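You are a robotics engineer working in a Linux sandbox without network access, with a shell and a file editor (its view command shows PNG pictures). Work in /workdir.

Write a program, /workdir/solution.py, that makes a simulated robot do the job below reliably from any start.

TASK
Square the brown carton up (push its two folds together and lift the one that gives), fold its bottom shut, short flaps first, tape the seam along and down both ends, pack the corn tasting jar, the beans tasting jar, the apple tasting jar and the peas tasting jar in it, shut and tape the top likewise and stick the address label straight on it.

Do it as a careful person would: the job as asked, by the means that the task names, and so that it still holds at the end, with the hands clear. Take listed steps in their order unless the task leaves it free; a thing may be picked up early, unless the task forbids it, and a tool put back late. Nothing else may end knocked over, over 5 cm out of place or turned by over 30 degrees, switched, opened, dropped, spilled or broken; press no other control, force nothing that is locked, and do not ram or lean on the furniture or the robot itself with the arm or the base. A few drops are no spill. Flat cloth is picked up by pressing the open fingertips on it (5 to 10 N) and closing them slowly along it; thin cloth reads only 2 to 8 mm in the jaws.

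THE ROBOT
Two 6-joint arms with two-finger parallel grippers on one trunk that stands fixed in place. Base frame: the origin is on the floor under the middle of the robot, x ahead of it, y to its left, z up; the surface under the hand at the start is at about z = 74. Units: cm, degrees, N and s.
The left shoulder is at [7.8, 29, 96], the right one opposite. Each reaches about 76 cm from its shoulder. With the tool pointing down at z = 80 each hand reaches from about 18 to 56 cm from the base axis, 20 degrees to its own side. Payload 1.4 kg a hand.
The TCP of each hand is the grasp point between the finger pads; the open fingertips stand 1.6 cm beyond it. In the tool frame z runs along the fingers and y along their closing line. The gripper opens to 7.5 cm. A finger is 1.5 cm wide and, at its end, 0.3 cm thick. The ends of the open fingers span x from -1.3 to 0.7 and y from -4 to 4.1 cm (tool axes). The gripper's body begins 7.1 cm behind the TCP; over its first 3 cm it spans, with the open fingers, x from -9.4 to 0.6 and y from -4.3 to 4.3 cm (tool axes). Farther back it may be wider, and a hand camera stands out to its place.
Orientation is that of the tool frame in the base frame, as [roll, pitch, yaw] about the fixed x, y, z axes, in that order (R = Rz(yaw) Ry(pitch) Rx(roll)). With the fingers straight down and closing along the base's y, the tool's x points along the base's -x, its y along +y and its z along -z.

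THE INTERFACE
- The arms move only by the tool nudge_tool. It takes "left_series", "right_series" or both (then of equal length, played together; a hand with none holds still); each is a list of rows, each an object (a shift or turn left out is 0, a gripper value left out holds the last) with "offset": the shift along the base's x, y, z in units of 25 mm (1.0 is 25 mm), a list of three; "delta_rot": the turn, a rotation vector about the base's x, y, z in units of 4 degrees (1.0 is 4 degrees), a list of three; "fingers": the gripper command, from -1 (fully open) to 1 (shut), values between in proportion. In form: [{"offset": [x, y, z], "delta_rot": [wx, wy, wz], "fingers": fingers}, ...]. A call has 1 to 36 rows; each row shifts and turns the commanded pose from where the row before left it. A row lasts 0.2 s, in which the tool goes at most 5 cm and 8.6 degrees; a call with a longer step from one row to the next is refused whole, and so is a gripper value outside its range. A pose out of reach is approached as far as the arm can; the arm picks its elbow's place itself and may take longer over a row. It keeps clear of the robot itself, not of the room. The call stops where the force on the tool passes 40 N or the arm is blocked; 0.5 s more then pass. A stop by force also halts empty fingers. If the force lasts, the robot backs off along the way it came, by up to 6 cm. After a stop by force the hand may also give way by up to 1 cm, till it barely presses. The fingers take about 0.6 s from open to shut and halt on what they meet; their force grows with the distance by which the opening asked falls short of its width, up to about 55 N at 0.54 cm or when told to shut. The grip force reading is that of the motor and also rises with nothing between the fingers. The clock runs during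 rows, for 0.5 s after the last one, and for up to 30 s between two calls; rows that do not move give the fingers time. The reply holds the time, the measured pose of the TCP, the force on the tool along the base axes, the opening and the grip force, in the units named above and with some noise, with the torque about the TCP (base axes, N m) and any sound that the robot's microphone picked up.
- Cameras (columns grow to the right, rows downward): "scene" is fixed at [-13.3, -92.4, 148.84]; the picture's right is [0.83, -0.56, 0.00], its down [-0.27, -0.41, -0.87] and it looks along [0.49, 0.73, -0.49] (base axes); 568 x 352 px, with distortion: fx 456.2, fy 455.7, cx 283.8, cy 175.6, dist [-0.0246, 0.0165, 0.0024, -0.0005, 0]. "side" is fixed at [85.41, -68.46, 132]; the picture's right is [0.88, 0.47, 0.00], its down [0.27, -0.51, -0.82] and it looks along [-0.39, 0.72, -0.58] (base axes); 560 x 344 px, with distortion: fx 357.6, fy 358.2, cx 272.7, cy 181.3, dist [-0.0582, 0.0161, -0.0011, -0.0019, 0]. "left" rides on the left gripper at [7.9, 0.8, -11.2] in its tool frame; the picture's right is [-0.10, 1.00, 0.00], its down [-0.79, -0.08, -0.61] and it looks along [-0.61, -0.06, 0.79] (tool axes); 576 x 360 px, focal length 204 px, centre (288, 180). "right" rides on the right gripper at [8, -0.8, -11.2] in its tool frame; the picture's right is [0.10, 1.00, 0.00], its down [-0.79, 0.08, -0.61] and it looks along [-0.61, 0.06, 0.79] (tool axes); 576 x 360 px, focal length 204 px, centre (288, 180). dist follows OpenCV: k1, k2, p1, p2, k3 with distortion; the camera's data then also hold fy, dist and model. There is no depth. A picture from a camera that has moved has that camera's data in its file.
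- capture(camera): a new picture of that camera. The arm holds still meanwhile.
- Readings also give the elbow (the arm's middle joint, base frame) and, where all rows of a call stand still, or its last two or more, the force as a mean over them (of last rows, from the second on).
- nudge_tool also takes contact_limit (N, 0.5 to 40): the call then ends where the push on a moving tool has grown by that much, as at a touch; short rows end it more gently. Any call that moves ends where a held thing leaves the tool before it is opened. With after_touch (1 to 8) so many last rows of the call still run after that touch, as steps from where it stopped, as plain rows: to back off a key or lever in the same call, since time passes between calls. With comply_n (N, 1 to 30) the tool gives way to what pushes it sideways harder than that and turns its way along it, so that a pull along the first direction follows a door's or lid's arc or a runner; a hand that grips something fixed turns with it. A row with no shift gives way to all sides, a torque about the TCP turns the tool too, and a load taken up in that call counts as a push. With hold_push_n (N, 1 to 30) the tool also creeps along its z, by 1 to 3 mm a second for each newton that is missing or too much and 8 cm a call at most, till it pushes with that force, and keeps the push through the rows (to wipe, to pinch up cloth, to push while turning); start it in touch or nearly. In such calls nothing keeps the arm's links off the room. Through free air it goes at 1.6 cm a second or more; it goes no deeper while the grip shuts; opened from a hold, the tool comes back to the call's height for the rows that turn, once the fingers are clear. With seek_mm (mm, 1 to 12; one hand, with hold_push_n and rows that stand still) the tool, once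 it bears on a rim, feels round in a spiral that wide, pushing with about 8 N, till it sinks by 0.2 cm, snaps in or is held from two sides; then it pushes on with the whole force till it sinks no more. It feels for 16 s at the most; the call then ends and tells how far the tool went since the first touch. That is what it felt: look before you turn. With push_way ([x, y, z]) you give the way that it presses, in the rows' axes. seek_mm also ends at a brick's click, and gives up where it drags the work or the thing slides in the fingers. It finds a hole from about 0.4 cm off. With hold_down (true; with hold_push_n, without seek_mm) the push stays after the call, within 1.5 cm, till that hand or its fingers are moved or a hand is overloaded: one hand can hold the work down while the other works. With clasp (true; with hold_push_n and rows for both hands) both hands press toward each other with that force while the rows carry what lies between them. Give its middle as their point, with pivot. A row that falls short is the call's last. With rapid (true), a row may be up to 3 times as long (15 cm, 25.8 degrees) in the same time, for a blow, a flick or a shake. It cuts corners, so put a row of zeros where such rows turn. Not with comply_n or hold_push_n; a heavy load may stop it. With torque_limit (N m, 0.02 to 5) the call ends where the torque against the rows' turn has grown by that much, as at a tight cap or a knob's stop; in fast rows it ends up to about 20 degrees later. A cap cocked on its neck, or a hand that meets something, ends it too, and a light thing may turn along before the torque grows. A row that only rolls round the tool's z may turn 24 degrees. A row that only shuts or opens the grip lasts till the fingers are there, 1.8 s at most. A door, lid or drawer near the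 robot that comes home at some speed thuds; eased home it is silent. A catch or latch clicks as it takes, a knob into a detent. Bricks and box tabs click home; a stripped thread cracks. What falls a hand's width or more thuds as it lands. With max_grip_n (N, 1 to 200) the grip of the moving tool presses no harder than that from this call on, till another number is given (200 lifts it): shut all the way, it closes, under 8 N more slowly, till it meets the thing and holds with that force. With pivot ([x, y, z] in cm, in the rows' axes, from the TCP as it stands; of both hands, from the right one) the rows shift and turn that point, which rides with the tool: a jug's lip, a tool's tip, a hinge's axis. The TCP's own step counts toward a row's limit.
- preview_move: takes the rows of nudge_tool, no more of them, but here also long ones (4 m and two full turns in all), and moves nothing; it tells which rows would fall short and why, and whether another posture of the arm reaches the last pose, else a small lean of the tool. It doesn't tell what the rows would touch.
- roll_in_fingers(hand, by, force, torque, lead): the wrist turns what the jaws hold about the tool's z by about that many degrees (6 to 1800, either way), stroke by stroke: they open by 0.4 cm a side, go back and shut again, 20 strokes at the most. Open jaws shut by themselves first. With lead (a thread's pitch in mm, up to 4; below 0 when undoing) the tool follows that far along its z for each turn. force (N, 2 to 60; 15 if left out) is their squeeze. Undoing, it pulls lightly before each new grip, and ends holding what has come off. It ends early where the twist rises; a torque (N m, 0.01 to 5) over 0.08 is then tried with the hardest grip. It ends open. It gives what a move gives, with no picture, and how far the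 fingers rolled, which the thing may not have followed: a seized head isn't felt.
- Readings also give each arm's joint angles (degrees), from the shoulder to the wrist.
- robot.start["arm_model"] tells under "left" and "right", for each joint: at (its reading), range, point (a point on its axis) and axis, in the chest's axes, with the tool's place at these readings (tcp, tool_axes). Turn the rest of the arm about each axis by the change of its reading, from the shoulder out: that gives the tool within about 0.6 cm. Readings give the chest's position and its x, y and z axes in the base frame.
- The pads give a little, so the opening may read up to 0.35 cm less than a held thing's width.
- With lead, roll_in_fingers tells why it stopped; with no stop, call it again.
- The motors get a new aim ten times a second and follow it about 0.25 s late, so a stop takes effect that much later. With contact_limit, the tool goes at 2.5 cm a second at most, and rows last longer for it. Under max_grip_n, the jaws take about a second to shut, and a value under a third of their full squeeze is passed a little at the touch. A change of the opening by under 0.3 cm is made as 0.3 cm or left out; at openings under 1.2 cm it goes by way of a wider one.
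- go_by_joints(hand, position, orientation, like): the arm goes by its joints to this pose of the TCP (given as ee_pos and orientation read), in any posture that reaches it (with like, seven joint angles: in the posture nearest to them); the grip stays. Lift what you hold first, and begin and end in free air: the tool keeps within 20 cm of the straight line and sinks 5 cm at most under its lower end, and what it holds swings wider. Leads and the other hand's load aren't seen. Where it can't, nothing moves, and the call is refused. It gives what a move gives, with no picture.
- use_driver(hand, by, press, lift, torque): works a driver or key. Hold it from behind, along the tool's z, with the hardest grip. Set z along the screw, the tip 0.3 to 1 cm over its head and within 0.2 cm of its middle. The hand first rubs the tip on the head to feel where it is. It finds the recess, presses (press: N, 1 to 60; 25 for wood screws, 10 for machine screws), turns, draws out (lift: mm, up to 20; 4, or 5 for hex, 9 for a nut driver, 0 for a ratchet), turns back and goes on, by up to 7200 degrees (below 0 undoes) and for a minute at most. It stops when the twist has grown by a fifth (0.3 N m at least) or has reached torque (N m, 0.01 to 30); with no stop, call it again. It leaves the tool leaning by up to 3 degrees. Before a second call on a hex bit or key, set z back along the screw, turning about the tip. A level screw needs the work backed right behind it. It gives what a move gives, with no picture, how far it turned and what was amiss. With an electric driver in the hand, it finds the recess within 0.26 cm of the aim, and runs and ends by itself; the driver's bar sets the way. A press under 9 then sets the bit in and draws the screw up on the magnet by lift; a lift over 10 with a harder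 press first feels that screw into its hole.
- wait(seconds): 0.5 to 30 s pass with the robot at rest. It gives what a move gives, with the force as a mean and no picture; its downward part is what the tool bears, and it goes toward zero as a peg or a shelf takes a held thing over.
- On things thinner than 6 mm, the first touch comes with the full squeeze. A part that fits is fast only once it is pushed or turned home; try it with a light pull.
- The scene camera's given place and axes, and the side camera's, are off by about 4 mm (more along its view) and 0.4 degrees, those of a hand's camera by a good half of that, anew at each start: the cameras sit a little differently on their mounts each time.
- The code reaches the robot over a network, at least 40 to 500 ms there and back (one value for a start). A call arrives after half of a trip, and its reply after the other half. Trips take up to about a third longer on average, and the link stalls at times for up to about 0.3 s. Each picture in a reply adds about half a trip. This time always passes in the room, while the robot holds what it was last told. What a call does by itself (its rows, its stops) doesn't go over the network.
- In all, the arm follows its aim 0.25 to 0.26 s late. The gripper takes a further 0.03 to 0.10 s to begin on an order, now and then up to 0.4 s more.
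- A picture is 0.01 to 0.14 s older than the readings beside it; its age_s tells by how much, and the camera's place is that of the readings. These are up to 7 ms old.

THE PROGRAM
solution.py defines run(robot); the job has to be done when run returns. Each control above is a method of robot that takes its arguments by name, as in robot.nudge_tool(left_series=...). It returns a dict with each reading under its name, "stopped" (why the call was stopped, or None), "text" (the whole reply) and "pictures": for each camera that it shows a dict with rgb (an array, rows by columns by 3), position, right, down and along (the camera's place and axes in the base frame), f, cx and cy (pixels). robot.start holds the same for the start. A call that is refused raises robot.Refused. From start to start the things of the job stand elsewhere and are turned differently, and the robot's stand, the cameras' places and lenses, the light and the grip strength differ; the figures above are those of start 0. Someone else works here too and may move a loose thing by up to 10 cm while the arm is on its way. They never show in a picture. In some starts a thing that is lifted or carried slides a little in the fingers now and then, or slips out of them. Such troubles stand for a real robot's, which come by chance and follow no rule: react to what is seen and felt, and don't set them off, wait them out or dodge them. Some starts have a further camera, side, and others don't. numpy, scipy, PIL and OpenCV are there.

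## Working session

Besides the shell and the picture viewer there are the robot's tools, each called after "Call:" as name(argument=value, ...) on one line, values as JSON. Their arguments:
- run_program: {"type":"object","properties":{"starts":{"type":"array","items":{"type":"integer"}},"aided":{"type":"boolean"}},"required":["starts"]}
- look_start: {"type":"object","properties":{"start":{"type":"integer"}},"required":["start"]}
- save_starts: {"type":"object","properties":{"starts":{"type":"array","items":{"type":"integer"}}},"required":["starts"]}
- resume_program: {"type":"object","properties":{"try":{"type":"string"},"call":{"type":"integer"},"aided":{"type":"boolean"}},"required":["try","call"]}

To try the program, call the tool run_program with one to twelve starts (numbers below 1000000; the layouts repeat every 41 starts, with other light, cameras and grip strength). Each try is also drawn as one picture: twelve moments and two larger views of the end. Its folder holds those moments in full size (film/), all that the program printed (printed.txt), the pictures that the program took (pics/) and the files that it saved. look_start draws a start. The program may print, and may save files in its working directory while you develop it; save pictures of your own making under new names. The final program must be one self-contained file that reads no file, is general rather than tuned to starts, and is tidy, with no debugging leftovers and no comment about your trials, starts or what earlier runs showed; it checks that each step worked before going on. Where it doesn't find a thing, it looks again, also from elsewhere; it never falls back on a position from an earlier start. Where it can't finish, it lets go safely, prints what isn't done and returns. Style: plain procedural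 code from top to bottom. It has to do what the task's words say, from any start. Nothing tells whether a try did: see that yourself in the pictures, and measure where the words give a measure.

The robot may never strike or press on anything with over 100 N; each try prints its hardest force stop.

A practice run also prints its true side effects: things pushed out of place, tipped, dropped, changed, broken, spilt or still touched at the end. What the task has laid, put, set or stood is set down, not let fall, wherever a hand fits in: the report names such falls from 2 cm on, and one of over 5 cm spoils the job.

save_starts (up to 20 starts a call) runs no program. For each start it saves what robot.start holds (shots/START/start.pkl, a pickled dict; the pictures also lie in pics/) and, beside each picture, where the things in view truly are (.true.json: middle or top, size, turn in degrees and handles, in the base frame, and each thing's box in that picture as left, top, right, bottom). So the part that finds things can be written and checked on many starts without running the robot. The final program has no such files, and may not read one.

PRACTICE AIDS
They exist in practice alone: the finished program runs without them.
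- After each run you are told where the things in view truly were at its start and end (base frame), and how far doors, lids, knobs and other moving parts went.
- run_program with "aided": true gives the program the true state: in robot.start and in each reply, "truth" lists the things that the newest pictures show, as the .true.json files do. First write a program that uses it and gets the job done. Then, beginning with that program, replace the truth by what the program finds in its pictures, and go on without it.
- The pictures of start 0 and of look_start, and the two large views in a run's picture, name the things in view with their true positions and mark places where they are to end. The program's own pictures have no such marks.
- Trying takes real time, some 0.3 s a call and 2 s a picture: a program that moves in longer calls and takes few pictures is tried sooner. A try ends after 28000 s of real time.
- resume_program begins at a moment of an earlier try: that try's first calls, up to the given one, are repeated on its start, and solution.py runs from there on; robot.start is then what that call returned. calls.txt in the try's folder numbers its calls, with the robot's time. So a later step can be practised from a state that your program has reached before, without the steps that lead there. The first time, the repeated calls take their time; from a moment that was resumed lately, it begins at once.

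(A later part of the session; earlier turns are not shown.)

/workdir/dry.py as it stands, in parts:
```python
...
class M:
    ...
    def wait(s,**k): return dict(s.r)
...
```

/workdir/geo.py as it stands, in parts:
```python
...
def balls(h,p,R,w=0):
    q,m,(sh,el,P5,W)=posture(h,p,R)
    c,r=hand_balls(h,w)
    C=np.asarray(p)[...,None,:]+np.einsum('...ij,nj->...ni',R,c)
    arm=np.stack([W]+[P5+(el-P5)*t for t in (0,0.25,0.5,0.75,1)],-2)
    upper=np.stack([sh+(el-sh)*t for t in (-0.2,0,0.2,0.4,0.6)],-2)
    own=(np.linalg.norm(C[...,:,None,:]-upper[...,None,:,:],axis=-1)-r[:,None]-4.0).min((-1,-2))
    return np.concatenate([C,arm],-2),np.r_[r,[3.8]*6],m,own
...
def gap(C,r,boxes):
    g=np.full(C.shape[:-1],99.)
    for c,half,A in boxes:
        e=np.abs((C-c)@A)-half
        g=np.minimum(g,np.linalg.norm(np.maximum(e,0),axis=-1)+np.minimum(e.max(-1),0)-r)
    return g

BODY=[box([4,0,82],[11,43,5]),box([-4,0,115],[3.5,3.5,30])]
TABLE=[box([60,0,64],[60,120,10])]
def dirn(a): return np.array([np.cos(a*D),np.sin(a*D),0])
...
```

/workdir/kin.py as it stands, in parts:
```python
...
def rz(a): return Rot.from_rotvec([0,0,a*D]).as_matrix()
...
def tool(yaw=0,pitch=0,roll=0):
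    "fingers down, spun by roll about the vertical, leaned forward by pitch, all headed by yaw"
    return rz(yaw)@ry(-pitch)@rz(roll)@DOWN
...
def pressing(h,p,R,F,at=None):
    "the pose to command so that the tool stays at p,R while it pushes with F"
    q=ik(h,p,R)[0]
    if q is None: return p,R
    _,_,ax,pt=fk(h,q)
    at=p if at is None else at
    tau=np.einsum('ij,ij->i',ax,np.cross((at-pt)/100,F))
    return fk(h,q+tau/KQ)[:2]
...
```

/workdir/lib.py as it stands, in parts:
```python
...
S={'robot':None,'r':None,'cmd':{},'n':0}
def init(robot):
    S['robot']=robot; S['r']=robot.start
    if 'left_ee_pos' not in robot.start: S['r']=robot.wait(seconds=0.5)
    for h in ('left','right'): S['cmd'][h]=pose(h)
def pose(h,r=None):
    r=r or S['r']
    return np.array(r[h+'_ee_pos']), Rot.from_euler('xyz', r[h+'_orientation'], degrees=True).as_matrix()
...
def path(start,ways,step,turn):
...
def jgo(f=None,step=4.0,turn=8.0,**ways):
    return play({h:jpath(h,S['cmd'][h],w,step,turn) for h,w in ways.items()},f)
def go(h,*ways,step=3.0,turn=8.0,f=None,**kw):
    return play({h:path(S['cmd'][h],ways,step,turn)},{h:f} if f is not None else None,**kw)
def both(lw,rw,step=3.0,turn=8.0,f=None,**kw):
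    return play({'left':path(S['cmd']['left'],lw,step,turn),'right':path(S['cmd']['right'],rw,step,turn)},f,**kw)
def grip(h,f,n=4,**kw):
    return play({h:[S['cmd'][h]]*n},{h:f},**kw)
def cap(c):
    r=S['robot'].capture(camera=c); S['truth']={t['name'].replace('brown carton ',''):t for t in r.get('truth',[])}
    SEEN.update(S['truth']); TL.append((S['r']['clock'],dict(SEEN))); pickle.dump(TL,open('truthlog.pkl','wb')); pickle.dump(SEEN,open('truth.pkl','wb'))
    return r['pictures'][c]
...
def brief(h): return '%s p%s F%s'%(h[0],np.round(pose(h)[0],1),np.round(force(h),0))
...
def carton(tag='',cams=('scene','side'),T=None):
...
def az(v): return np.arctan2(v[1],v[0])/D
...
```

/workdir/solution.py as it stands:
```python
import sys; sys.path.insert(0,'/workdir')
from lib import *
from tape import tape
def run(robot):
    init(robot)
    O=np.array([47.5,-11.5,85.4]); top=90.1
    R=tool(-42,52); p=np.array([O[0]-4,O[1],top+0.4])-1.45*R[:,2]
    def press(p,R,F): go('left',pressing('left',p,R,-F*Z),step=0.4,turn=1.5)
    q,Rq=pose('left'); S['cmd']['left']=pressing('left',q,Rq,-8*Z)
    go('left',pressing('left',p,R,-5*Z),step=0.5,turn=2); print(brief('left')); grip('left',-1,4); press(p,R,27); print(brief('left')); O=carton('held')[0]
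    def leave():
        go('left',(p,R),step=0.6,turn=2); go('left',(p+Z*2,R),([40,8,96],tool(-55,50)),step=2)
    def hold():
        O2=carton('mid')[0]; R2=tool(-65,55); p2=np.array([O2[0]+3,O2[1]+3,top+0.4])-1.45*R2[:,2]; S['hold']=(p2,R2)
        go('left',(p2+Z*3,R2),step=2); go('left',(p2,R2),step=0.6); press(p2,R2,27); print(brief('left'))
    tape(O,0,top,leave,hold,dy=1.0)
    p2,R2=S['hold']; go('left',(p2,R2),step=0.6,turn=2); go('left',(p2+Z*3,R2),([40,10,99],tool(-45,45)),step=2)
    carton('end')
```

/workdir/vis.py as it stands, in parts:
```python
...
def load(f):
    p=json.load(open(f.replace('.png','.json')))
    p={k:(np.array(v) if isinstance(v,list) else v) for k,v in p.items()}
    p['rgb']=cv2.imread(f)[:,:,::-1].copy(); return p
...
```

View /workdir/runs/053_start13/film.png

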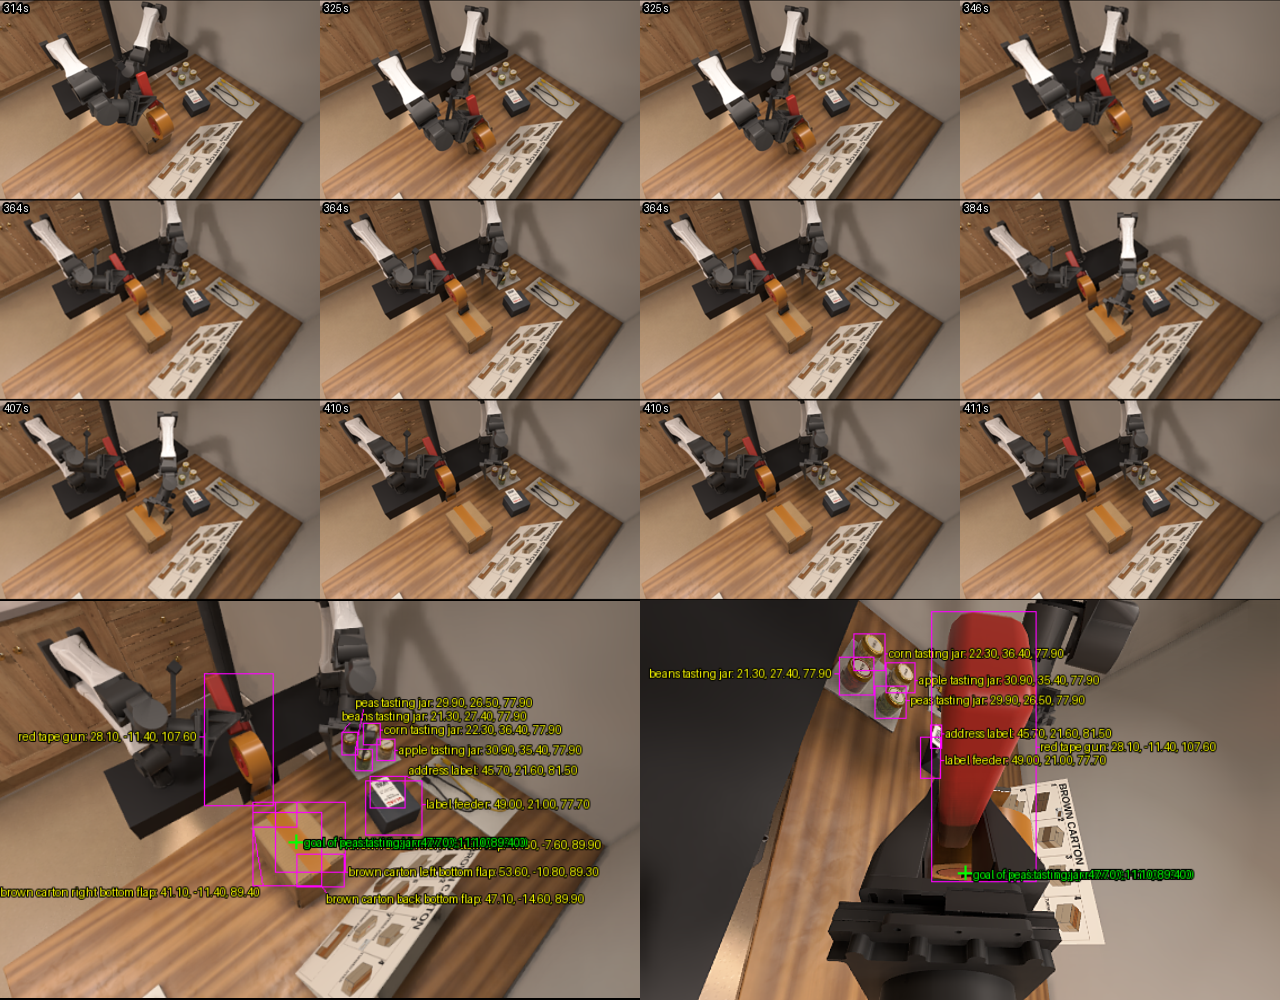

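```bash
cd /workdir; ls runs/053_start13/pics | tail -4; python crop.py tmp/c.png 2 6 47.4 -11.1 85 48 $(ls runs/053_start13/pics/*.png | tail -2); cat crop.py vis.py tr.py
```

```text
335_scene.json
335_scene.png
336_side.json
336_side.png
# crop.py out cols scale cx cy cz halfpx files... : crops round a base-frame point
import sys,cv2,numpy as np,json
out=sys.argv[1]; cols=int(sys.argv[2]); s=float(sys.argv[3]); P=np.array(list(map(float,sys.argv[4:7]))); hw=int(sys.argv[7]); ims=[]
for f in sys.argv[8:]:
    im=cv2.imread(f); j=json.load(open(f[:-4]+'.json')); d=P-j['position']
    u=int(j['cx']+j['f']*(d@j['right'])/(d@j['along'])); v=int(j['cy']+j['f']*(d@j['down'])/(d@j['along']))
    im=cv2.copyMakeBorder(im,400,400,400,400,cv2.BORDER_CONSTANT)[400+v-int(hw*.8):400+v+int(hw*.8),400+u-hw:400+u+hw]
    im=cv2.resize(im,None,fx=s,fy=s,interpolation=cv2.INTER_CUBIC); cv2.putText(im,f.split('/')[-1][:-4],(3,12),0,0.45,(0,255,0),1); ims.append(im)
while len(ims)%cols: ims.append(ims[0]*0)
cv2.imwrite(out,np.vstack([np.hstack(ims[i:i+cols]) for i in range(0,len(ims),cols)]))
import numpy as np,cv2,json,pickle
def load(f):
    p=json.load(open(f.replace('.png','.json')))
    p={k:(np.array(v) if isinstance(v,list) else v) for k,v in p.items()}
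    p['rgb']=cv2.imread(f)[:,:,::-1].copy(); return p
def project(p,X):
    X=np.asarray(X,float)-p['position']
    z=X@p['along']; x=X@p['right']/z; y=X@p['down']/z
    if 'dist' in p:
        k1,k2,p1,p2,k3=p['dist']; r2=np.minimum(x*x+y*y,1.5); s=1+r2*(k1+r2*(k2+r2*k3))
        x,y=x*s+2*p1*x*y+p2*(r2+2*x*x),y*s+p1*(r2+2*y*y)+2*p2*x*y
    u=np.stack([p['cx']+p['f']*x,p['cy']+p.get('fy',p['f'])*y],-1)
    u[z<=0.5]=-1e4
    return u
def ray(p,u):
    u=np.asarray(u,float)
    K=np.array([[p['f'],0,p['cx']],[0,p.get('fy',p['f']),p['cy']],[0,0,1]])
    n=cv2.undistortPoints(u.reshape(-1,1,2),K,np.array(p.get('dist',np.zeros(5)),float)).reshape(u.shape)
    return n[...,:1]*p['right']+n[...,1:]*p['down']+p['along']
def onplane(p,u,z):
    d=ray(p,u); return p['position']+d*((z-p['position'][2])/d[...,2:])
def ortho(p,z,x0=10,x1=90,y0=-75,y1=50,s=4):
    xs=x1-(np.arange(int((x1-x0)*s))+.5)/s; ys=y1-(np.arange(int((y1-y0)*s))+.5)/s
    X=np.stack(np.broadcast_arrays(xs[:,None],ys[None,:],z),-1)
    u=project(p,X).astype(np.float32)
    return cv2.remap(p['rgb'],u[...,0],u[...,1],cv2.INTER_LINEAR)
import json,glob,pickle,numpy as np
def truth(i):
    T={}
    for f in glob.glob(f'shots/{i}/pics/*.true.json'):
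        for t in json.load(open(f))['things']: T[t['name']]=t
    return T
if __name__=='__main__':
    names=set()
    for i in range(40):
        T=truth(i); names|=set(T)
        d=pickle.load(open(f'shots/{i}/start.pkl','rb'))
        g=lambda n:(T[n].get('centre'),T[n].get('yaw')) if n in T else None
        lw=T.get('brown carton left wall'); bw=T.get('brown carton back wall')
        print(i,'in',T['brown carton inside']['top'],T['brown carton inside']['yaw'],T['brown carton inside']['size'],'lab',g('address label'),'board',g('tasting jar board'),[g(n) for n in T if 'tape' in n], d['left_ee_pos'],d['right_ee_pos'],d['chest position'][2],list(d['pictures'])[3:])
    print(names)
```

View /workdir/tmp/c.png

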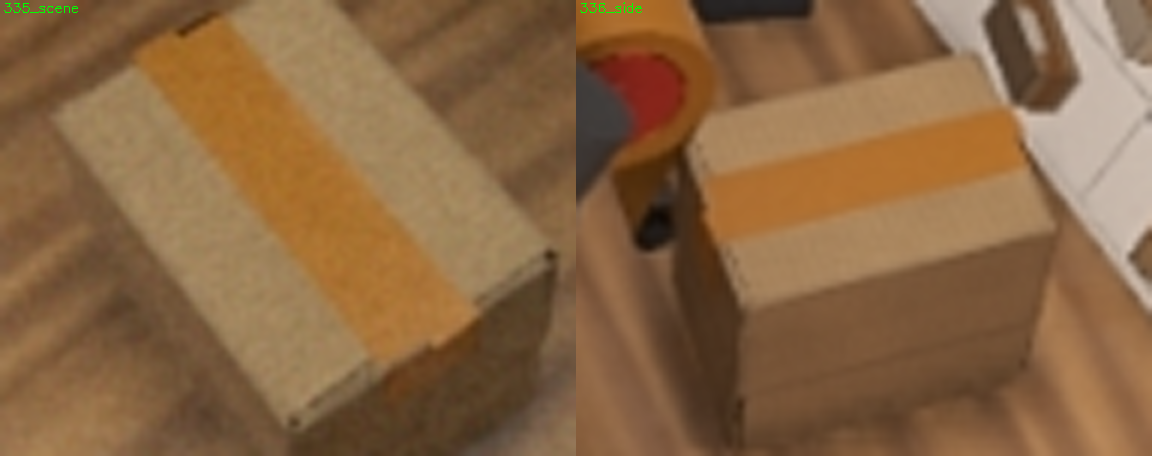

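```bash
cd /workdir; cat runs/039_start13/solution.py; tail -3 runs/053_start13/calls.txt; cat runs/039_start13/printed.txt | cut -c1-200; python -c "
import json
for c in ('scene','side'):
    j=json.load(open([f for f in __import__('glob').glob('runs/053_start13/pics/*%s.json'%c)][0])); print(c,j['position'],j['along'])"
```

```text
import sys; sys.path.insert(0,'/workdir')
from lib import *
from k2 import gunpose
def run(robot):
    init(robot)
    rel('left',[0,0,-0.6]); O,a,b,c=carton('held'); print(force('left'))
    c=np.array([40.4,-43.9,76.9]); A=rz(-4)
    h=c+A@[-6,-1.85,-0.8]; R=tool(-4,30)
    jgo(right=[([32,-36,92],R),(h-R[:,2]*10,R)],f={'right':-0.3})
    go('right',(h,None),step=1.5); grip('right',1,6,max_grip_n=200); rel('right',Z*18,step=2)
    top=90.1; phi=180; t=dirn(phi); C=np.array([O[0],O[1],top])
    def G(s,dz,lam): return gunpose(C+t*s+Z*(dz+0.0),phi,lam,60)
    jgo(right=[([30,-36,104],None),G(-13,7,35)],turn=6); go('right',G(-13,-3,25),step=1)
    def look(tag,cams=('side','scene')):
        for c in cams: cap(c); g=S['truth'].get('red tape gun'); g and print(' gun',c,g['centre'],g['yaw'],g['tilt'],end='')
        print(); print(tag,brief('right'),S['r']['right_wrist_torque'],brief('left'),[n for n in S['truth'] if 'tape' in n or 'seam' in n])
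    look('before',('side','scene','right','left'))
    carton('before')
284 410.3 s nudge_tool
285 410.4 s capture
286 410.5 s capture
held O [ 47.5 -11.5  85.4] a [-1. -0.  0.] c [-0.  0. -1.] sh 87 B: l94 r93 f85 b85 T: r0 f0 b4
[-0.4  1.3  6.8]
 gun side [58.7, -12.2, 100.4] -8.0 87 gun scene [58.7, -12.2, 100.4] -8.0 87 gun right [58.7, -12.2, 100.4] -8.0 87 gun left [58.7, -12.2, 100.4] -8.0 87
before r p[ 54.9 -11.  105.6] F[-3.  1. -5.] [0.09, 0.14, 0.02] l p[ 39.5 -11.6  92.1] F[0. 0. 7.] ['red tape gun']
before O [ 47.5 -11.5  85.4] a [-1. -0. -0.] c [ 0.  0. -1.] sh 87 B: l94 r93 f86 b86 T: r0 b4
scene [81.32, -28.76, 161.1] [-0.4606, 0.3393, -0.8202]
side [4.76, -101.12, 216.95] [0.1767, 0.6252, -0.7602]
```

```bash
cd /workdir; cat > tmp/fl.py <<'E'
import sys; sys.path.insert(0,'/workdir')
from geo import *
import itertools
def clasp(h,O,yaw,th,al,fl):
    f=dirn(yaw); s=np.cross(Z,f)*(1 if h=='left' else -1)
    d=f*np.sin(th*D)-Z*np.cos(th*D); z=-s*np.cos(al*D)+d*np.sin(al*D); y=np.cross(s,d)*fl
    return O+s*7.1-1.5*z,np.c_[np.cross(y,z),y,z]
if __name__=='__main__':
  for O2,yaw in [((42,-11),0),((42,-11),-15),((38,-5),0),((46,-19),-10)]:
    for h in ('left','right'):
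        res=[]
        for th0,al,fl in itertools.product(range(60,131,10),range(20,71,10),(1,-1)):
            sc=9
            for z0,z1 in ((85,84),(84,79.5)):
                W=[clasp(h,np.array([*O2,z]),yaw,th,al,fl) for z,th in [(z0,th0),(90,th0),(90,th0-30),(90,th0-60),(90,th0-90),(z1,th0-90)]]
                C,r,m,own=balls(h,np.array([w[0] for w in W]),np.array([w[1] for w in W]),7.5)
                sc=min(sc,m.min()/5,own.min(),gap(C,r,BODY+TABLE).min())
            res.append((round(float(sc),1),th0,al,fl))
        print(O2,yaw,h,sorted(res)[::-1][:7])
E
python tmp/fl.py
```

```text
(42, -11) 0 left [(3.4, 60, 40, -1), (3.0, 60, 30, -1), (2.9, 70, 50, -1), (1.5, 70, 40, -1), (0.9, 80, 60, -1), (0.7, 60, 20, -1), (0.6, 70, 30, -1)]
(42, -11) 0 right [(1.7, 70, 40, 1), (1.1, 70, 50, 1), (0.6, 70, 30, -1), (0.5, 80, 30, 1), (0.2, 70, 20, -1), (-0.1, 70, 30, 1), (-0.1, 60, 40, 1)]
(42, -11) -15 left [(1.7, 70, 40, 1), (1.6, 80, 40, 1), (1.2, 70, 30, -1), (0.8, 80, 50, 1), (0.7, 60, 20, -1), (0.6, 80, 30, 1), (0.6, 70, 20, -1)]
(42, -11) -15 right [(1.2, 60, 60, 1), (1.1, 70, 70, -1), (1.1, 60, 50, -1), (0.8, 60, 60, -1), (0.8, 60, 40, 1), (0.7, 60, 70, 1), (0.7, 60, 50, 1)]
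(38, -5) 0 left [(2.6, 60, 50, -1), (2.2, 60, 40, -1), (2.0, 70, 60, -1), (0.8, 70, 70, -1), (0.7, 60, 30, -1), (0.1, 60, 50, 1), (0.0, 70, 50, -1)]
(38, -5) 0 right [(2.1, 60, 50, 1), (1.0, 60, 60, 1), (1.0, 60, 40, -1), (0.9, 60, 40, 1), (0.8, 60, 50, -1), (0.7, 60, 30, -1), (0.7, 60, 20, -1)]
(46, -19) -10 left [(1.1, 80, 30, -1), (0.7, 90, 20, -1), (0.6, 80, 20, -1), (0.6, 70, 20, -1), (0.4, 90, 30, -1), (0.2, 90, 60, 1), (0.2, 90, 40, -1)]
(46, -19) -10 right [(1.2, 70, 40, 1), (1.0, 70, 50, 1), (0.6, 80, 30, 1), (0.6, 70, 60, 1), (0.3, 80, 20, -1), (0.0, 70, 40, -1), (-0.1, 70, 70, 1)]
```

```bash
cd /workdir; cat > flip.py <<'E'
from lib import *
def clasp(h,O,yaw,th,gap=0,al=42):
    f=dirn(yaw); s=np.cross(Z,f)*(1 if h=='left' else -1)
    d=f*np.sin(th*D)-Z*np.cos(th*D); z=-s*np.cos(al*D)+d*np.sin(al*D); y=np.cross(s,d)*(-1 if h=='left' else 1)
    return O+s*(7.1+gap)-1.5*z,np.c_[np.cross(y,z),y,z],s
def quarter(O,yaw,O1,yaw1,F=7,th=70):
    def P(h,O,yaw,th,gap=0,F=0):
        p,R,s=clasp(h,O,yaw,th,gap); return pressing(h,p,R,-F*s)
    def mv(*ways,**kw): both([P('left',*w) for w in ways],[P('right',*w) for w in ways],**kw)
    up=O+Z*0
    jgo(left=[P('left',O+Z*3,yaw,th,4)],right=[P('right',O+Z*3,yaw,th,4)],f={'left':-1,'right':-1})
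    mv((O,yaw,th,2),(O,yaw,th,0),step=1); print(brief('left'),brief('right'))
    mv((O,yaw,th,0,F),step=0.3,turn=1); print(brief('left'),brief('right'))
    hi=np.array([*(O[:2]+O1[:2])/2,91]); ym=(yaw+yaw1)/2
    mv((np.array([*O[:2],91]),yaw,th,0,F),(hi,ym,th,0,F),step=1.2); carton('up')
    mv(*[(hi,ym,th-t,0,F) for t in range(5,91,5)],step=3,turn=7); carton('turned'); print(brief('left'),brief('right'))
    mv((O1+Z*3,yaw1,th-90,0,F),(O1,yaw1,th-90,0,F),step=1); carton('down'); print(brief('left'),brief('right'))
    mv((O1,yaw1,th-90,0,0),step=0.4,turn=1.5); mv((O1,yaw1,th-90,4),(O1+Z*5,yaw1,th-90,5),step=1.5)
E
cat > solution.py <<'E'
import sys; sys.path.insert(0,'/workdir')
from lib import *
from flip import *
def run(robot):
    init(robot)
    c=np.array([40.4,-43.9,76.9]); A=rz(-4)
    h=c+A@[-6,-1.85,-0.8]; R=tool(-4,30)
    jgo(right=[([27,-36,108],None),(h+Z*18,R)],turn=6)
    go('right',(h+Z*3,R),step=2); go('right',(h,R),step=0.5); print(brief('right')); grip('right',-0.3,5); print(brief('right'))
    go('right',(h-R[:,2]*10,R),step=1.5); jgo(right=[([30,-30,96],tool(20,30))])
    O,a,b,c=carton('a'); print(S['truth'].get('red tape gun'))
    jgo(right=[([29,-22,86],tool(35,40,0))]); cap('right'); jgo(right=[([30,-30,96],tool(20,30))])
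    quarter(O,az(-a),np.array([41,-7,83.7]),0)
    O,a,b,c=carton('b'); cap('left'); cap('right')
    quarter(O,az(c)+180,np.array([41,-7,78.7]),0)
    carton('c')
E
python dry.py 053 286
```

```text
dry: (8, "RuntimeError('jreach right [ 27. -36. 108.] [-50.94  19.17  97.29 117.48  37.29 -15.31]')")
```

```bash
cd /workdir; sed -i 's/\[(\[27,-36,108\],None),(h+Z\*18,R)\]/[(h+Z*22,R)]/' solution.py; python dry.py 053 286
```

```text
dry: (15, "RuntimeError('jreach left [ 35.14 -10.64  88.75] None')")
```

Call:
resume_program(try="053_start13", call=286, aided=true)

```text
start 13: the program crashed; ended at 450 s after 29 calls; force stops 0; side effects: gift front bottom is still touched; picture: runs/054_start13/film.png
truly, at the start (base frame, cm): brown carton middle [32.4, 1.0, 74.2], turned -92.0 degrees; corn tasting jar middle [22.3, 36.4, 77.9], turned -96.0 degrees; brown carton inside top [28.4, 1.1, 81.1], turned -92.0 degrees; beans tasting jar middle [21.3, 27.4, 77.9], turned -96.0 degrees; apple tasting jar middle [30.9, 35.4, 77.9], turned -96.0 degrees; peas tasting jar middle [29.9, 26.5, 77.9], turned -96.0 degrees; address label middle [45.7, 21.6, 81.5], turned -101.0 degrees; brown carton left bottom flap middle [24.9, 4.0, 74.8], turned to 0.0 degrees (shut 90.0, open 0.0); brown carton left wall middle [32.5, 3.7, 74.8], turned to 2.0 degrees (shut 90.0, open 0.0); brown carton front bottom flap middle [24.4, 1.3, 74.2], turned to 0.0 degrees (shut 90.0, open 0.0); brown carton left top flap middle [40.1, 3.4, 74.8], turned to 0.0 degrees (shut 90.0, open 0.0); brown carton back bottom flap middle [23.9, -12.2, 75.0], turned to 0.0 degrees (shut 90.0, open 0.0); brown carton back wall middle [31.9, -12.5, 75.0], turned to 178.0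 degrees (shut 90.0, open 0.0); brown carton front top flap middle [40.4, 0.7, 74.2], turned to 0.0 degrees (shut 90.0, open 0.0); tasting jar board middle [26.1, 31.4, 74.4], turned -96.0 degrees; brown carton back top flap middle [39.9, -12.8, 75.0], turned to 0.0 degrees (shut 90.0, open 0.0)
truly, at the end (base frame, cm): brown carton middle [41.8, 3.5, 84.1], turned -178.0 degrees; corn tasting jar middle [22.3, 36.4, 77.9], turned -96.0 degrees; brown carton inside top [42.0, -1.5, 90.3], turned -178.0 degrees; beans tasting jar middle [21.3, 27.4, 77.9], turned -96.0 degrees; apple tasting jar middle [30.9, 35.4, 77.9], turned -96.0 degrees; peas tasting jar middle [29.9, 26.5, 77.9], turned -96.0 degrees; address label middle [45.7, 21.6, 81.5], turned -101.0 degrees; brown carton front bottom flap middle [41.9, 1.9, 89.5], turned to 90.5 degrees (shut 90.0, open 0.0); brown carton left bottom flap middle [47.9, -1.2, 90.2], turned to 93.6 degrees (shut 90.0, open 0.0); brown carton back bottom flap middle [41.5, -4.6, 92.1], turned to 90.3 degrees (shut 90.0, open 0.0); brown carton back wall middle [41.6, -9.4, 89.1], turned to 92.8 degrees (shut 90.0, open 0.0); brown carton back top flap middle [41.7, -12.7, 81.8], turned to -7.3 degrees (shut 90.0, open 0.0); brown carton left wall middle [51.4, -2.7, 86.6], turned to 87.2 degrees (shut 90.0, open 0.0); brown carton right wall middle [32.1, -3.3, 86.6], turned to 87.2 degrees (shut 90.0, open 0.0); brown carton front top flap middle [42.0, -0.1, 76.9], turned to 12.0 degrees (shut 90.0, open 0.0); brown carton left top flap middle [51.7, -5.4, 79.5], turned to -2.6 degrees (shut 90.0, open 0.0)
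truly, parts that move: brown carton left bottom flap turns from 90 (shut) to 0 (open) degrees: 0 at the start, 0 to 93.9 on the way, 93.6 at the end; brown carton left wall turns from 90 (shut) to 0 (open) degrees: 2 at the start, 2 to 87.2 on the way, 87.2 at the end; brown carton front bottom flap turns from 90 (shut) to 0 (open) degrees: 0 at the start, 0 to 90.5 on the way, 90.5 at the end; brown carton left top flap turns from 90 (shut) to 0 (open) degrees: 0 at the start, -2.6 to 0 on the way, -2.6 at the end; brown carton back bottom flap turns from 90 (shut) to 0 (open) degrees: 0 at the start, 0 to 90.4 on the way, 90.3 at the end; brown carton back wall turns from 90 (shut) to 0 (open) degrees: 178 at the start, 92.8 to 178 on the way, 92.8 at the end; brown carton front top flap turns from 90 (shut) to 0 (open) degrees: 0 at the start, 0 to 20.8 on the way, 12 at the end; brown carton back top flap turns from 90 (shut) to 0 (open) degrees: 0 at the start, -19.4 to 3.6 on the way, -7.3 at the end
r p[ 33.1 -45.1  76.8] F[ 0. -0. -4.]
r p[ 34.  -45.3  77.1] F[ 0.  1. -1.]
a O [ 47.4 -11.1  85.4] a [-1.   -0.02  0.  ] c [-0. -0. -1.] sh 87 B: l94 r93 f90 b90 T: f2
{'name': 'red tape gun', 'centre': [38.9, -43.6, 76.9], 'size': [30.7, 12.5, 5.8], 'yaw': -1.0, 'tilt': 0, 'foot_top_z': [74.0, 79.8], 'handles': [[29.6, -45.2, 76.9]]}
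l p[46.3 -2.5 85.8] F[-1.  3.  1.] r p[ 46.5 -19.4  86.8] F[-0. -2.  1.]
l p[46.3 -2.5 85.7] F[-0.  6. -1.] r p[ 46.5 -19.1  86.8] F[ 1. -6.  1.]
up O [44.8 -8.9 90.4] a [-1.    0.03  0.04] c [-0.04  0.02 -1.  ] sh 87 B: l94 r93 f90 b90 T: f1 b0
turned O [42.2 -9.7 85.4] a [-1.   -0.03 -0.  ] c [ 0. -0. -1.] sh 87 B: l94 r92 f90 b90 T: f1 b0
l p[44.7 -2.2 93. ] F[-3.  1.  3.] r p[ 44.5 -16.6  93.5] F[-2.  0.  0.]
down O [42.1 -7.4 85. ] a [-1.   -0.03  0.  ] c [-0. -0. -1.] sh 87 B: l94 r92 f90 b90 T: f21 b-19
l p[43.5 -3.2 90.2] F[ 0.  1. 25.] r p[ 42.9 -13.6  91.3] F[-4. -6. 25.]
b O [41.7 -3.  86.6] a [-1.   -0.03  0.  ] c [ 0.01 -0.36 -0.93] sh 87 B: l94 r92 f90 b90 T: f12 b-7
Traceback (most recent call last):
  File "solution.py", line 15, in run
    quarter(O,az(c)+180,np.array([41,-7,78.7]),0)
    ~~~~~~~^^^^^^^^^^^^^^^^^^^^^^^^^^^^^^^^^^^^^^
  File "/workdir/flip.py", line 11, in quarter
    jgo(left=[P('left',O+Z*3,yaw,th,4)],right=[P('right',O+Z*3,yaw,th,4)],f={'left':-1,'right':-1})
    ~~~^^^^^^^^^^^^^^^^^^^^^^^^^^^^^^^^^^^^^^^^^^^^^^^^^^^^^^^^^^^^^^^^^^^^^^^^^^^^^^^^^^^^^^^^^^^^
  File "/workdir/lib.py", line 63, in jgo
    return play({h:jpath(h,S['cmd'][h],w,step,turn) for h,w in ways.items()},f)
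                   ~~~~~^^^^^^^^^^^^^^^^^^^^^^^^^^^
  File "/workdir/lib.py", line 55, in jpath
    if m<0: raise RuntimeError('jreach %s %s %s'%(h,p,q))
            ^^^^^^^^^^^^^^^^^^^^^^^^^^^^^^^^^^^^^^^^^^^^^
RuntimeError: jreach left [29.56 -4.32 89.92] None
```

```bash
cd /workdir; cat runs/054_start13/calls.txt | sed -n '287,$p' | tr '\n' ';' | sed 's/nudge_tool/n/g'; ls runs/054_start13/pics/*.png | tr '\n' ' ' | sed 's/runs.054_start13.pics.//g'; python crop.py tmp/c.png 4 2.5 44 -10 88 64 $(ls runs/054_start13/pics/*_s*.png | tail -8); python lg.py 2>&1 | tail -3; cat lg.py
```

```text
287 415.2 s n;288 417.8 s n;289 419.6 s n;290 421.4 s n;291 423.4 s n;292 425.0 s n;293 425.1 s capture;294 425.3 s capture;295 426.7 s n;296 426.8 s capture;297 428.3 s n;298 431.9 s n;299 433.7 s n;300 435.5 s n;301 437.9 s n;302 438.0 s capture;303 438.1 s capture;304 442.6 s n;305 442.7 s capture;306 442.8 s capture;307 445.5 s n;308 445.6 s capture;309 445.8 s capture;310 447.2 s n;311 449.2 s n;312 449.3 s capture;313 449.5 s capture;314 449.6 s capture;315 449.7 s capture;338_side.png 345_scene.png 346_side.png 348_right.png 354_scene.png 355_side.png 357_scene.png 358_side.png 360_scene.png 361_side.png 364_scene.png 365_side.png 366_left.png 367_right.png     d=glob.glob('/workdir/runs/%03d_*'%int(sys.argv[1]))[0]
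                                           ~~~~~~~~^^^
IndexError: list index out of range
import sys,pickle,numpy as np
np.set_printoptions(precision=2,suppress=True,linewidth=200)
import glob
d=glob.glob('/workdir/runs/%03d_*'%int(sys.argv[1]))[0]
L=pickle.load(open(d+'/log.pkl','rb'))
a,b=int(sys.argv[2]),int(sys.argv[3])
for k,e in list(enumerate(L))[a:b]:
    r=e['r']; print(k,r['clock'],*['%s %s F%s cz%.2f'%(h[0],np.array(r[h+'_ee_pos']),np.round(r[h+'_force']),e['cmd'][h][0][2]) for h in ('left','right')])
```

View /workdir/tmp/c.png

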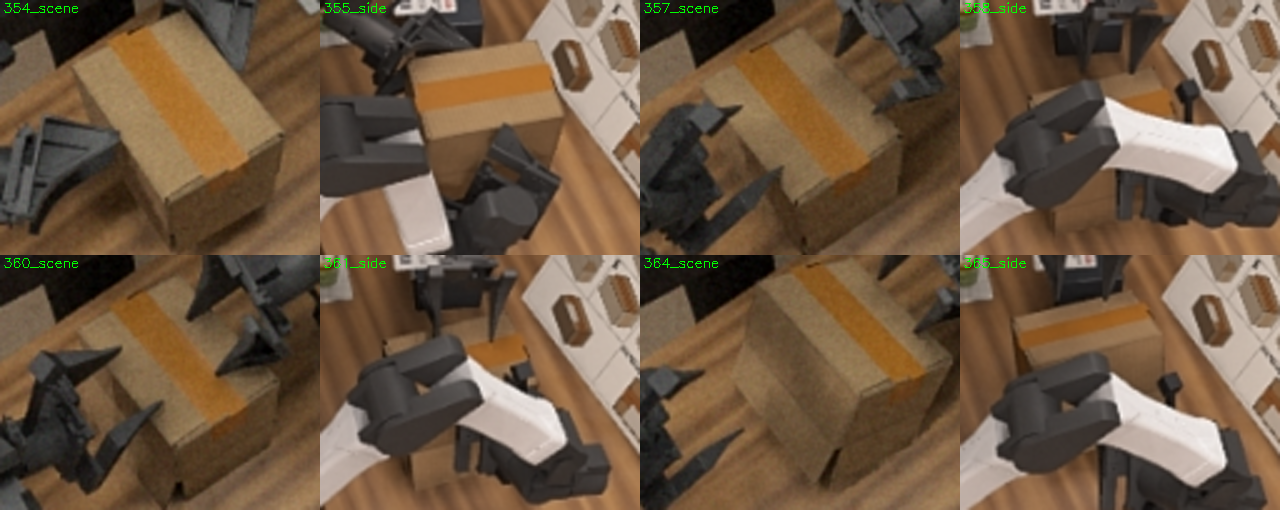

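```bash
cd /workdir; python - <<'E'
s=open('flip.py').read()
s=s.replace("f={'left':-1,'right':-1}","f={'left':-0.2,'right':-0.2}").replace("F=7,","F=12,")
s=s.replace("    mv(*[(hi,ym,th-t,0,F) for t in range(5,91,5)],step=3,turn=7); carton('turned'); print(brief('left'),brief('right'))\n",
"""    for a in range(0,90,30):
        mv(*[(hi,ym,th-a-t,0,F) for t in range(5,31,5)],step=3,turn=7); print(brief('left'),brief('right')); O2=carton('t%d'%a)[0]
        if O2[2]<88: raise RuntimeError('lost')
""")
open('flip.py','w').write(s)
E
cat > solution.py <<'E'
import sys; sys.path.insert(0,'/workdir')
from lib import *
from flip import *
def run(robot):
    init(robot)
    O,a,b,c=carton('a')
    quarter(O,az(-a),np.array([41,-7,83.7]),0)
    O,a,b,c=carton('b'); cap('left'); cap('right')
    quarter(O,az(c)+180,np.array([41,-7,78.7]),0)
    carton('c')
E
python crop.py tmp/c.png 1 2 38 -11 86 150 runs/054_start13/pics/348_right.png
```

```text
(no output)
```

Call:
resume_program(try="054_start13", call=297, aided=true)

```text
start 13: the program crashed; ended at 441 s after 11 calls; force stops 0; side effects: gift is still touched; gift back is still touched; picture: runs/055_start13/film.png
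truly, at the start (base frame, cm): brown carton middle [32.4, 1.0, 74.2], turned -92.0 degrees; corn tasting jar middle [22.3, 36.4, 77.9], turned -96.0 degrees; brown carton inside top [28.4, 1.1, 81.1], turned -92.0 degrees; beans tasting jar middle [21.3, 27.4, 77.9], turned -96.0 degrees; apple tasting jar middle [30.9, 35.4, 77.9], turned -96.0 degrees; peas tasting jar middle [29.9, 26.5, 77.9], turned -96.0 degrees; address label middle [45.7, 21.6, 81.5], turned -101.0 degrees; brown carton left bottom flap middle [24.9, 4.0, 74.8], turned to 0.0 degrees (shut 90.0, open 0.0); brown carton left wall middle [32.5, 3.7, 74.8], turned to 2.0 degrees (shut 90.0, open 0.0); brown carton front bottom flap middle [24.4, 1.3, 74.2], turned to 0.0 degrees (shut 90.0, open 0.0); brown carton left top flap middle [40.1, 3.4, 74.8], turned to 0.0 degrees (shut 90.0, open 0.0); brown carton back bottom flap middle [23.9, -12.2, 75.0], turned to 0.0 degrees (shut 90.0, open 0.0); brown carton back wall middle [31.9, -12.5, 75.0], turned to 178.0 degrees (shut 90.0, open 0.0); brown carton front top flap middle [40.4, 0.7, 74.2], turned to 0.0 degrees (shut 90.0, open 0.0); tasting jar board middle [26.1, 31.4, 74.4], turned -96.0 degrees; brown carton back top flap middle [39.9, -12.8, 75.0], turned to 0.0 degrees (shut 90.0, open 0.0)
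truly, at the end (base frame, cm): brown carton middle [43.9, -1.9, 85.4], turned -180.0 degrees; corn tasting jar middle [22.3, 36.4, 77.9], turned -96.0 degrees; brown carton inside top [43.9, -8.8, 89.4], turned -180.0 degrees; beans tasting jar middle [21.3, 27.4, 77.9], turned -96.0 degrees; apple tasting jar middle [30.9, 35.4, 77.9], turned -96.0 degrees; peas tasting jar middle [29.9, 26.5, 77.9], turned -96.0 degrees; address label middle [45.7, 21.6, 81.5], turned -101.0 degrees; brown carton front bottom flap middle [43.9, -5.3, 89.9], turned to 90.4 degrees (shut 90.0, open 0.0); brown carton back bottom flap middle [43.3, -12.3, 90.0], turned to 90.3 degrees (shut 90.0, open 0.0); brown carton back wall middle [43.3, -15.7, 85.4], turned to 92.8 degrees (shut 90.0, open 0.0); brown carton left bottom flap middle [49.8, -8.6, 89.4], turned to 93.7 degrees (shut 90.0, open 0.0); brown carton right bottom flap middle [37.3, -8.9, 89.5], turned to 92.2 degrees (shut 90.0, open 0.0); brown carton front top flap middle [43.9, -2.0, 77.4], turned to 1.3 degrees (shut 90.0, open 0.0); brown carton right wall middle [33.9, -8.8, 85.4], turned to 87.2 degrees (shut 90.0, open 0.0); brown carton left wall middle [53.3, -8.8, 85.4], turned to 87.2 degrees (shut 90.0, open 0.0); brown carton back top flap middle [43.3, -15.7, 77.4], turned to 1.3 degrees (shut 90.0, open 0.0)
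truly, parts that move: brown carton left bottom flap turns from 90 (shut) to 0 (open) degrees: 0 at the start, 0 to 93.9 on the way, 93.7 at the end; brown carton left wall turns from 90 (shut) to 0 (open) degrees: 2 at the start, 2 to 87.2 on the way, 87.2 at the end; brown carton front bottom flap turns from 90 (shut) to 0 (open) degrees: 0 at the start, 0 to 90.5 on the way, 90.4 at the end; brown carton left top flap turns from 90 (shut) to 0 (open) degrees: 0 at the start, 0 to 0 on the way, 0 at the end; brown carton back bottom flap turns from 90 (shut) to 0 (open) degrees: 0 at the start, 0 to 90.4 on the way, 90.3 at the end; brown carton back wall turns from 90 (shut) to 0 (open) degrees: 178 at the start, 92.8 to 178 on the way, 92.8 at the end; brown carton front top flap turns from 90 (shut) to 0 (open) degrees: 0 at the start, 0 to 1.6 on the way, 1.3 at the end; brown carton back top flap turns from 90 (shut) to 0 (open) degrees: 0 at the start, 0 to 2 on the way, 1.3 at the end
a O [ 47.4 -11.1  85.4] a [-1.   -0.02  0.  ] c [-0. -0. -1.] sh 87 B: l94 r93 f90 b90 T: f2
l p[46.3 -2.5 85.9] F[-1.  2.  1.] r p[ 46.7 -19.4  86. ] F[ 0. -4.  1.]
l p[46.3 -2.8 86. ] F[-1. 11.  0.] r p[ 46.8 -19.2  86. ] F[  2. -12.   0.]
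up O [44.6 -8.9 90.6] a [-1.   -0.01  0.02] c [-0.02  0.01 -1.  ] sh 87 B: l94 r93 f90 b90 T: f1 b1
l p[43.4 -0.6 91.6] F[ 0.  9. -0.] r p[ 43.6 -17.   91.9] F[ 2. -9. -0.]
t0 O [43.6 -8.8 85.4] a [-1. -0.  0.] c [-0. -0. -1.] sh 87 B: l94 r92 f90 b90 T: f1 b1
Traceback (most recent call last):
  File "solution.py", line 7, in run
    quarter(O,az(-a),np.array([41,-7,83.7]),0)
    ~~~~~~~^^^^^^^^^^^^^^^^^^^^^^^^^^^^^^^^^^^
  File "/workdir/flip.py", line 18, in quarter
    if O2[2]<88: raise RuntimeError('lost')
                 ^^^^^^^^^^^^^^^^^^^^^^^^^^
RuntimeError: lost
```

View /workdir/tmp/c.png

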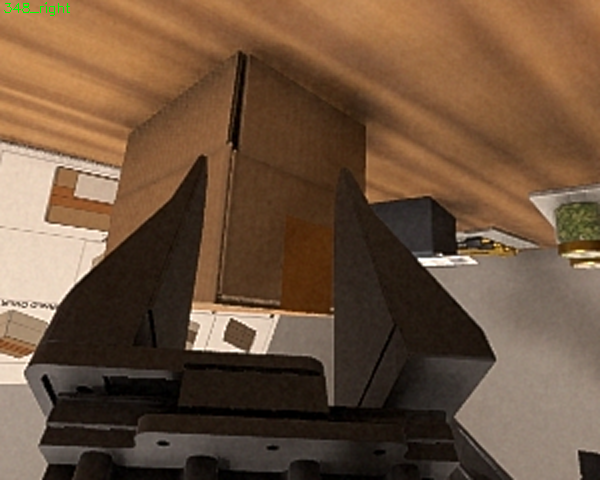

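```bash
cd /workdir; tail -11 runs/055_start13/calls.txt | tr '\n' ';'; cat > solution.py <<'E'
import sys; sys.path.insert(0,'/workdir')
from lib import *
from flip import *
def run(robot):
    init(robot)
    O=np.array([47.4,-11.1,85.4]); yaw=1; th=70; F=12
    def P(h,O,yaw,th,gap=0,F=0):
        p,R,s=clasp(h,O,yaw,th,gap); return pressing(h,p,R,-F*s)
    def mv(*ways,**kw): both([P('left',*w) for w in ways],[P('right',*w) for w in ways],**kw)
    jgo(left=[P('left',O+Z*3,yaw,th,4)],right=[P('right',O+Z*3,yaw,th,4)],f={'left':-0.2,'right':-0.2})
    mv((O,yaw,th,2),(O,yaw,th,0),step=1); mv((O,yaw,th,0,F),step=0.3,turn=1)
    hi=np.array([44,-9,91.])
    mv((O+Z*5.6,yaw,th,0,F),(hi,yaw,th,0,F),step=1.2); carton('up')
    S['r']=robot.wait(seconds=3); carton('wait')
    for t in (3,6,10,15,20,25,30):
        mv((hi,yaw,th-t,0,F),turn=3); print(brief('left'),brief('right')); carton('t%d'%t)
E
```

```text
298 428.4 s capture;299 428.5 s capture;300 432.2 s nudge_tool;301 434.0 s nudge_tool;302 436.4 s nudge_tool;303 438.8 s nudge_tool;304 438.9 s capture;305 439.1 s capture;306 441.0 s nudge_tool;307 441.1 s capture;308 441.2 s capture;
```

Call:
resume_program(try="054_start13", call=297, aided=true)

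```text
start 13: the program ran to its end; ended at 452 s after 30 calls; force stops 0; side effects: gift is still touched; gift back is still touched; picture: runs/056_start13/film.png
truly, at the start (base frame, cm): brown carton middle [32.4, 1.0, 74.2], turned -92.0 degrees; corn tasting jar middle [22.3, 36.4, 77.9], turned -96.0 degrees; brown carton inside top [28.4, 1.1, 81.1], turned -92.0 degrees; beans tasting jar middle [21.3, 27.4, 77.9], turned -96.0 degrees; apple tasting jar middle [30.9, 35.4, 77.9], turned -96.0 degrees; peas tasting jar middle [29.9, 26.5, 77.9], turned -96.0 degrees; address label middle [45.7, 21.6, 81.5], turned -101.0 degrees; brown carton left bottom flap middle [24.9, 4.0, 74.8], turned to 0.0 degrees (shut 90.0, open 0.0); brown carton left wall middle [32.5, 3.7, 74.8], turned to 2.0 degrees (shut 90.0, open 0.0); brown carton front bottom flap middle [24.4, 1.3, 74.2], turned to 0.0 degrees (shut 90.0, open 0.0); brown carton left top flap middle [40.1, 3.4, 74.8], turned to 0.0 degrees (shut 90.0, open 0.0); brown carton back bottom flap middle [23.9, -12.2, 75.0], turned to 0.0 degrees (shut 90.0, open 0.0); brown carton back wall middle [31.9, -12.5, 75.0], turned to 178.0 degrees (shut 90.0, open 0.0); brown carton front top flap middle [40.4, 0.7, 74.2], turned to 0.0 degrees (shut 90.0, open 0.0); tasting jar board middle [26.1, 31.4, 74.4], turned -96.0 degrees; brown carton back top flap middle [39.9, -12.8, 75.0], turned to 0.0 degrees (shut 90.0, open 0.0)
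truly, at the end (base frame, cm): brown carton middle [43.4, -1.8, 85.4], turned -179.0 degrees; corn tasting jar middle [22.3, 36.4, 77.9], turned -96.0 degrees; brown carton inside top [43.4, -8.8, 89.4], turned -179.0 degrees; beans tasting jar middle [21.3, 27.4, 77.9], turned -96.0 degrees; apple tasting jar middle [30.9, 35.4, 77.9], turned -96.0 degrees; peas tasting jar middle [29.9, 26.5, 77.9], turned -96.0 degrees; address label middle [45.7, 21.6, 81.5], turned -101.0 degrees; brown carton front bottom flap middle [43.4, -5.3, 89.9], turned to 90.4 degrees (shut 90.0, open 0.0); brown carton back bottom flap middle [42.8, -12.2, 89.9], turned to 90.3 degrees (shut 90.0, open 0.0); brown carton back wall middle [42.9, -15.7, 85.4], turned to 92.8 degrees (shut 90.0, open 0.0); brown carton left bottom flap middle [49.4, -8.5, 89.4], turned to 93.4 degrees (shut 90.0, open 0.0); brown carton right bottom flap middle [36.9, -9.0, 89.4], turned to 92.2 degrees (shut 90.0, open 0.0); brown carton front top flap middle [43.4, -1.9, 77.4], turned to 1.0 degrees (shut 90.0, open 0.0); brown carton left wall middle [52.8, -8.7, 85.4], turned to 87.2 degrees (shut 90.0, open 0.0); brown carton back top flap middle [42.9, -15.6, 77.4], turned to 1.3 degrees (shut 90.0, open 0.0); brown carton right wall middle [33.4, -8.9, 85.4], turned to 87.2 degrees (shut 90.0, open 0.0)
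truly, parts that move: brown carton left bottom flap turns from 90 (shut) to 0 (open) degrees: 0 at the start, 0 to 93.9 on the way, 93.4 at the end; brown carton left wall turns from 90 (shut) to 0 (open) degrees: 2 at the start, 2 to 87.2 on the way, 87.2 at the end; brown carton front bottom flap turns from 90 (shut) to 0 (open) degrees: 0 at the start, 0 to 90.5 on the way, 90.4 at the end; brown carton left top flap turns from 90 (shut) to 0 (open) degrees: 0 at the start, 0 to 0 on the way, 0 at the end; brown carton back bottom flap turns from 90 (shut) to 0 (open) degrees: 0 at the start, 0 to 90.4 on the way, 90.3 at the end; brown carton back wall turns from 90 (shut) to 0 (open) degrees: 178 at the start, 92.8 to 178 on the way, 92.8 at the end; brown carton front top flap turns from 90 (shut) to 0 (open) degrees: 0 at the start, 0 to 1.6 on the way, 1 at the end; brown carton back top flap turns from 90 (shut) to 0 (open) degrees: 0 at the start, 0 to 2 on the way, 1.3 at the end
up O [44.4 -8.8 90.5] a [-1.   -0.02  0.02] c [-0.02  0.01 -1.  ] sh 87 B: l94 r93 f90 b90 T: f1 b0
wait O [44.4 -8.8 90.5] a [-1.   -0.02  0.02] c [-0.02  0.01 -1.  ] sh 87 B: l94 r93 f90 b90 T: f1 b0
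l p[43.  -0.6 91.3] F[-1.  9. -0.] r p[ 43.4 -17.1  91.3] F[ 0. -9. -2.]
t3 O [44.3 -8.8 90.6] a [-1.   -0.02  0.06] c [-0.06  0.01 -1.  ] sh 87 B: l94 r93 f90 b90 T: f1 b0
l p[43.  -0.6 91.4] F[-1.  8. -0.] r p[ 43.4 -17.   91.5] F[  1. -10.  -3.]
t6 O [43.1 -8.7 85.4] a [-1.   -0.01 -0.  ] c [ 0. -0. -1.] sh 87 B: l93 r92 f90 b90 T: f1 b1
l p[43.  -0.6 91.3] F[-0.  8. -1.] r p[ 43.4 -17.   91.6] F[ 0. -9. -1.]
t10 O [43.1 -8.7 85.4] a [-1.   -0.01 -0.  ] c [ 0. -0. -1.] sh 87 B: l93 r92 f90 b90 T: f1 b1
l p[43.  -0.6 91.4] F[-0.  9. -2.] r p[ 43.4 -17.   91.6] F[-0. -9. -0.]
t15 O [43.1 -8.7 85.4] a [-1.   -0.01 -0.  ] c [ 0. -0. -1.] sh 87 B: l93 r92 f90 b90 T: f1 b1
l p[43.  -0.6 91.5] F[ 1.  8. -1.] r p[ 43.4 -17.   91.6] F[ -2. -10.  -1.]
t20 O [43.1 -8.7 85.4] a [-1.   -0.01 -0.  ] c [ 0. -0. -1.] sh 87 B: l93 r92 f90 b90 T: f1 b1
l p[43.2 -0.6 91.5] F[ 0.  9. -0.] r p[ 43.4 -17.   91.8] F[  1. -10.  -2.]
t25 O [43.1 -8.7 85.4] a [-1.   -0.01 -0.  ] c [ 0. -0. -1.] sh 87 B: l93 r92 f90 b90 T: f1 b1
l p[43.2 -0.6 91.6] F[-2. 10. -1.] r p[ 43.6 -17.   91.8] F[ 3. -9. -1.]
t30 O [43.1 -8.8 85.4] a [-1.   -0.01 -0.  ] c [ 0.  0. -1.] sh 87 B: l93 r92 f90 b90 T: f1 b1
```

```bash
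cd /workdir; tail -1 runs/056_start13/calls.txt; cat > solution.py <<'E'
import sys; sys.path.insert(0,'/workdir')
from lib import *
from flip import *
def run(robot):
    init(robot)
    both([(pose('left')[0]+[0,3,0],None)],[(pose('right')[0]+[0,-3,0],None)],step=1)
    O,a,b,c=carton('a')
    quarter(O,az(-a),np.array([41,-7,83.7]),0,F=10)
    O,a,b,c=carton('b'); cap('left'); cap('right')
    quarter(O,az(c)+180,np.array([41,-7,78.7]),0,F=10)
    carton('c')
E
```

```text
327 451.9 s capture
```

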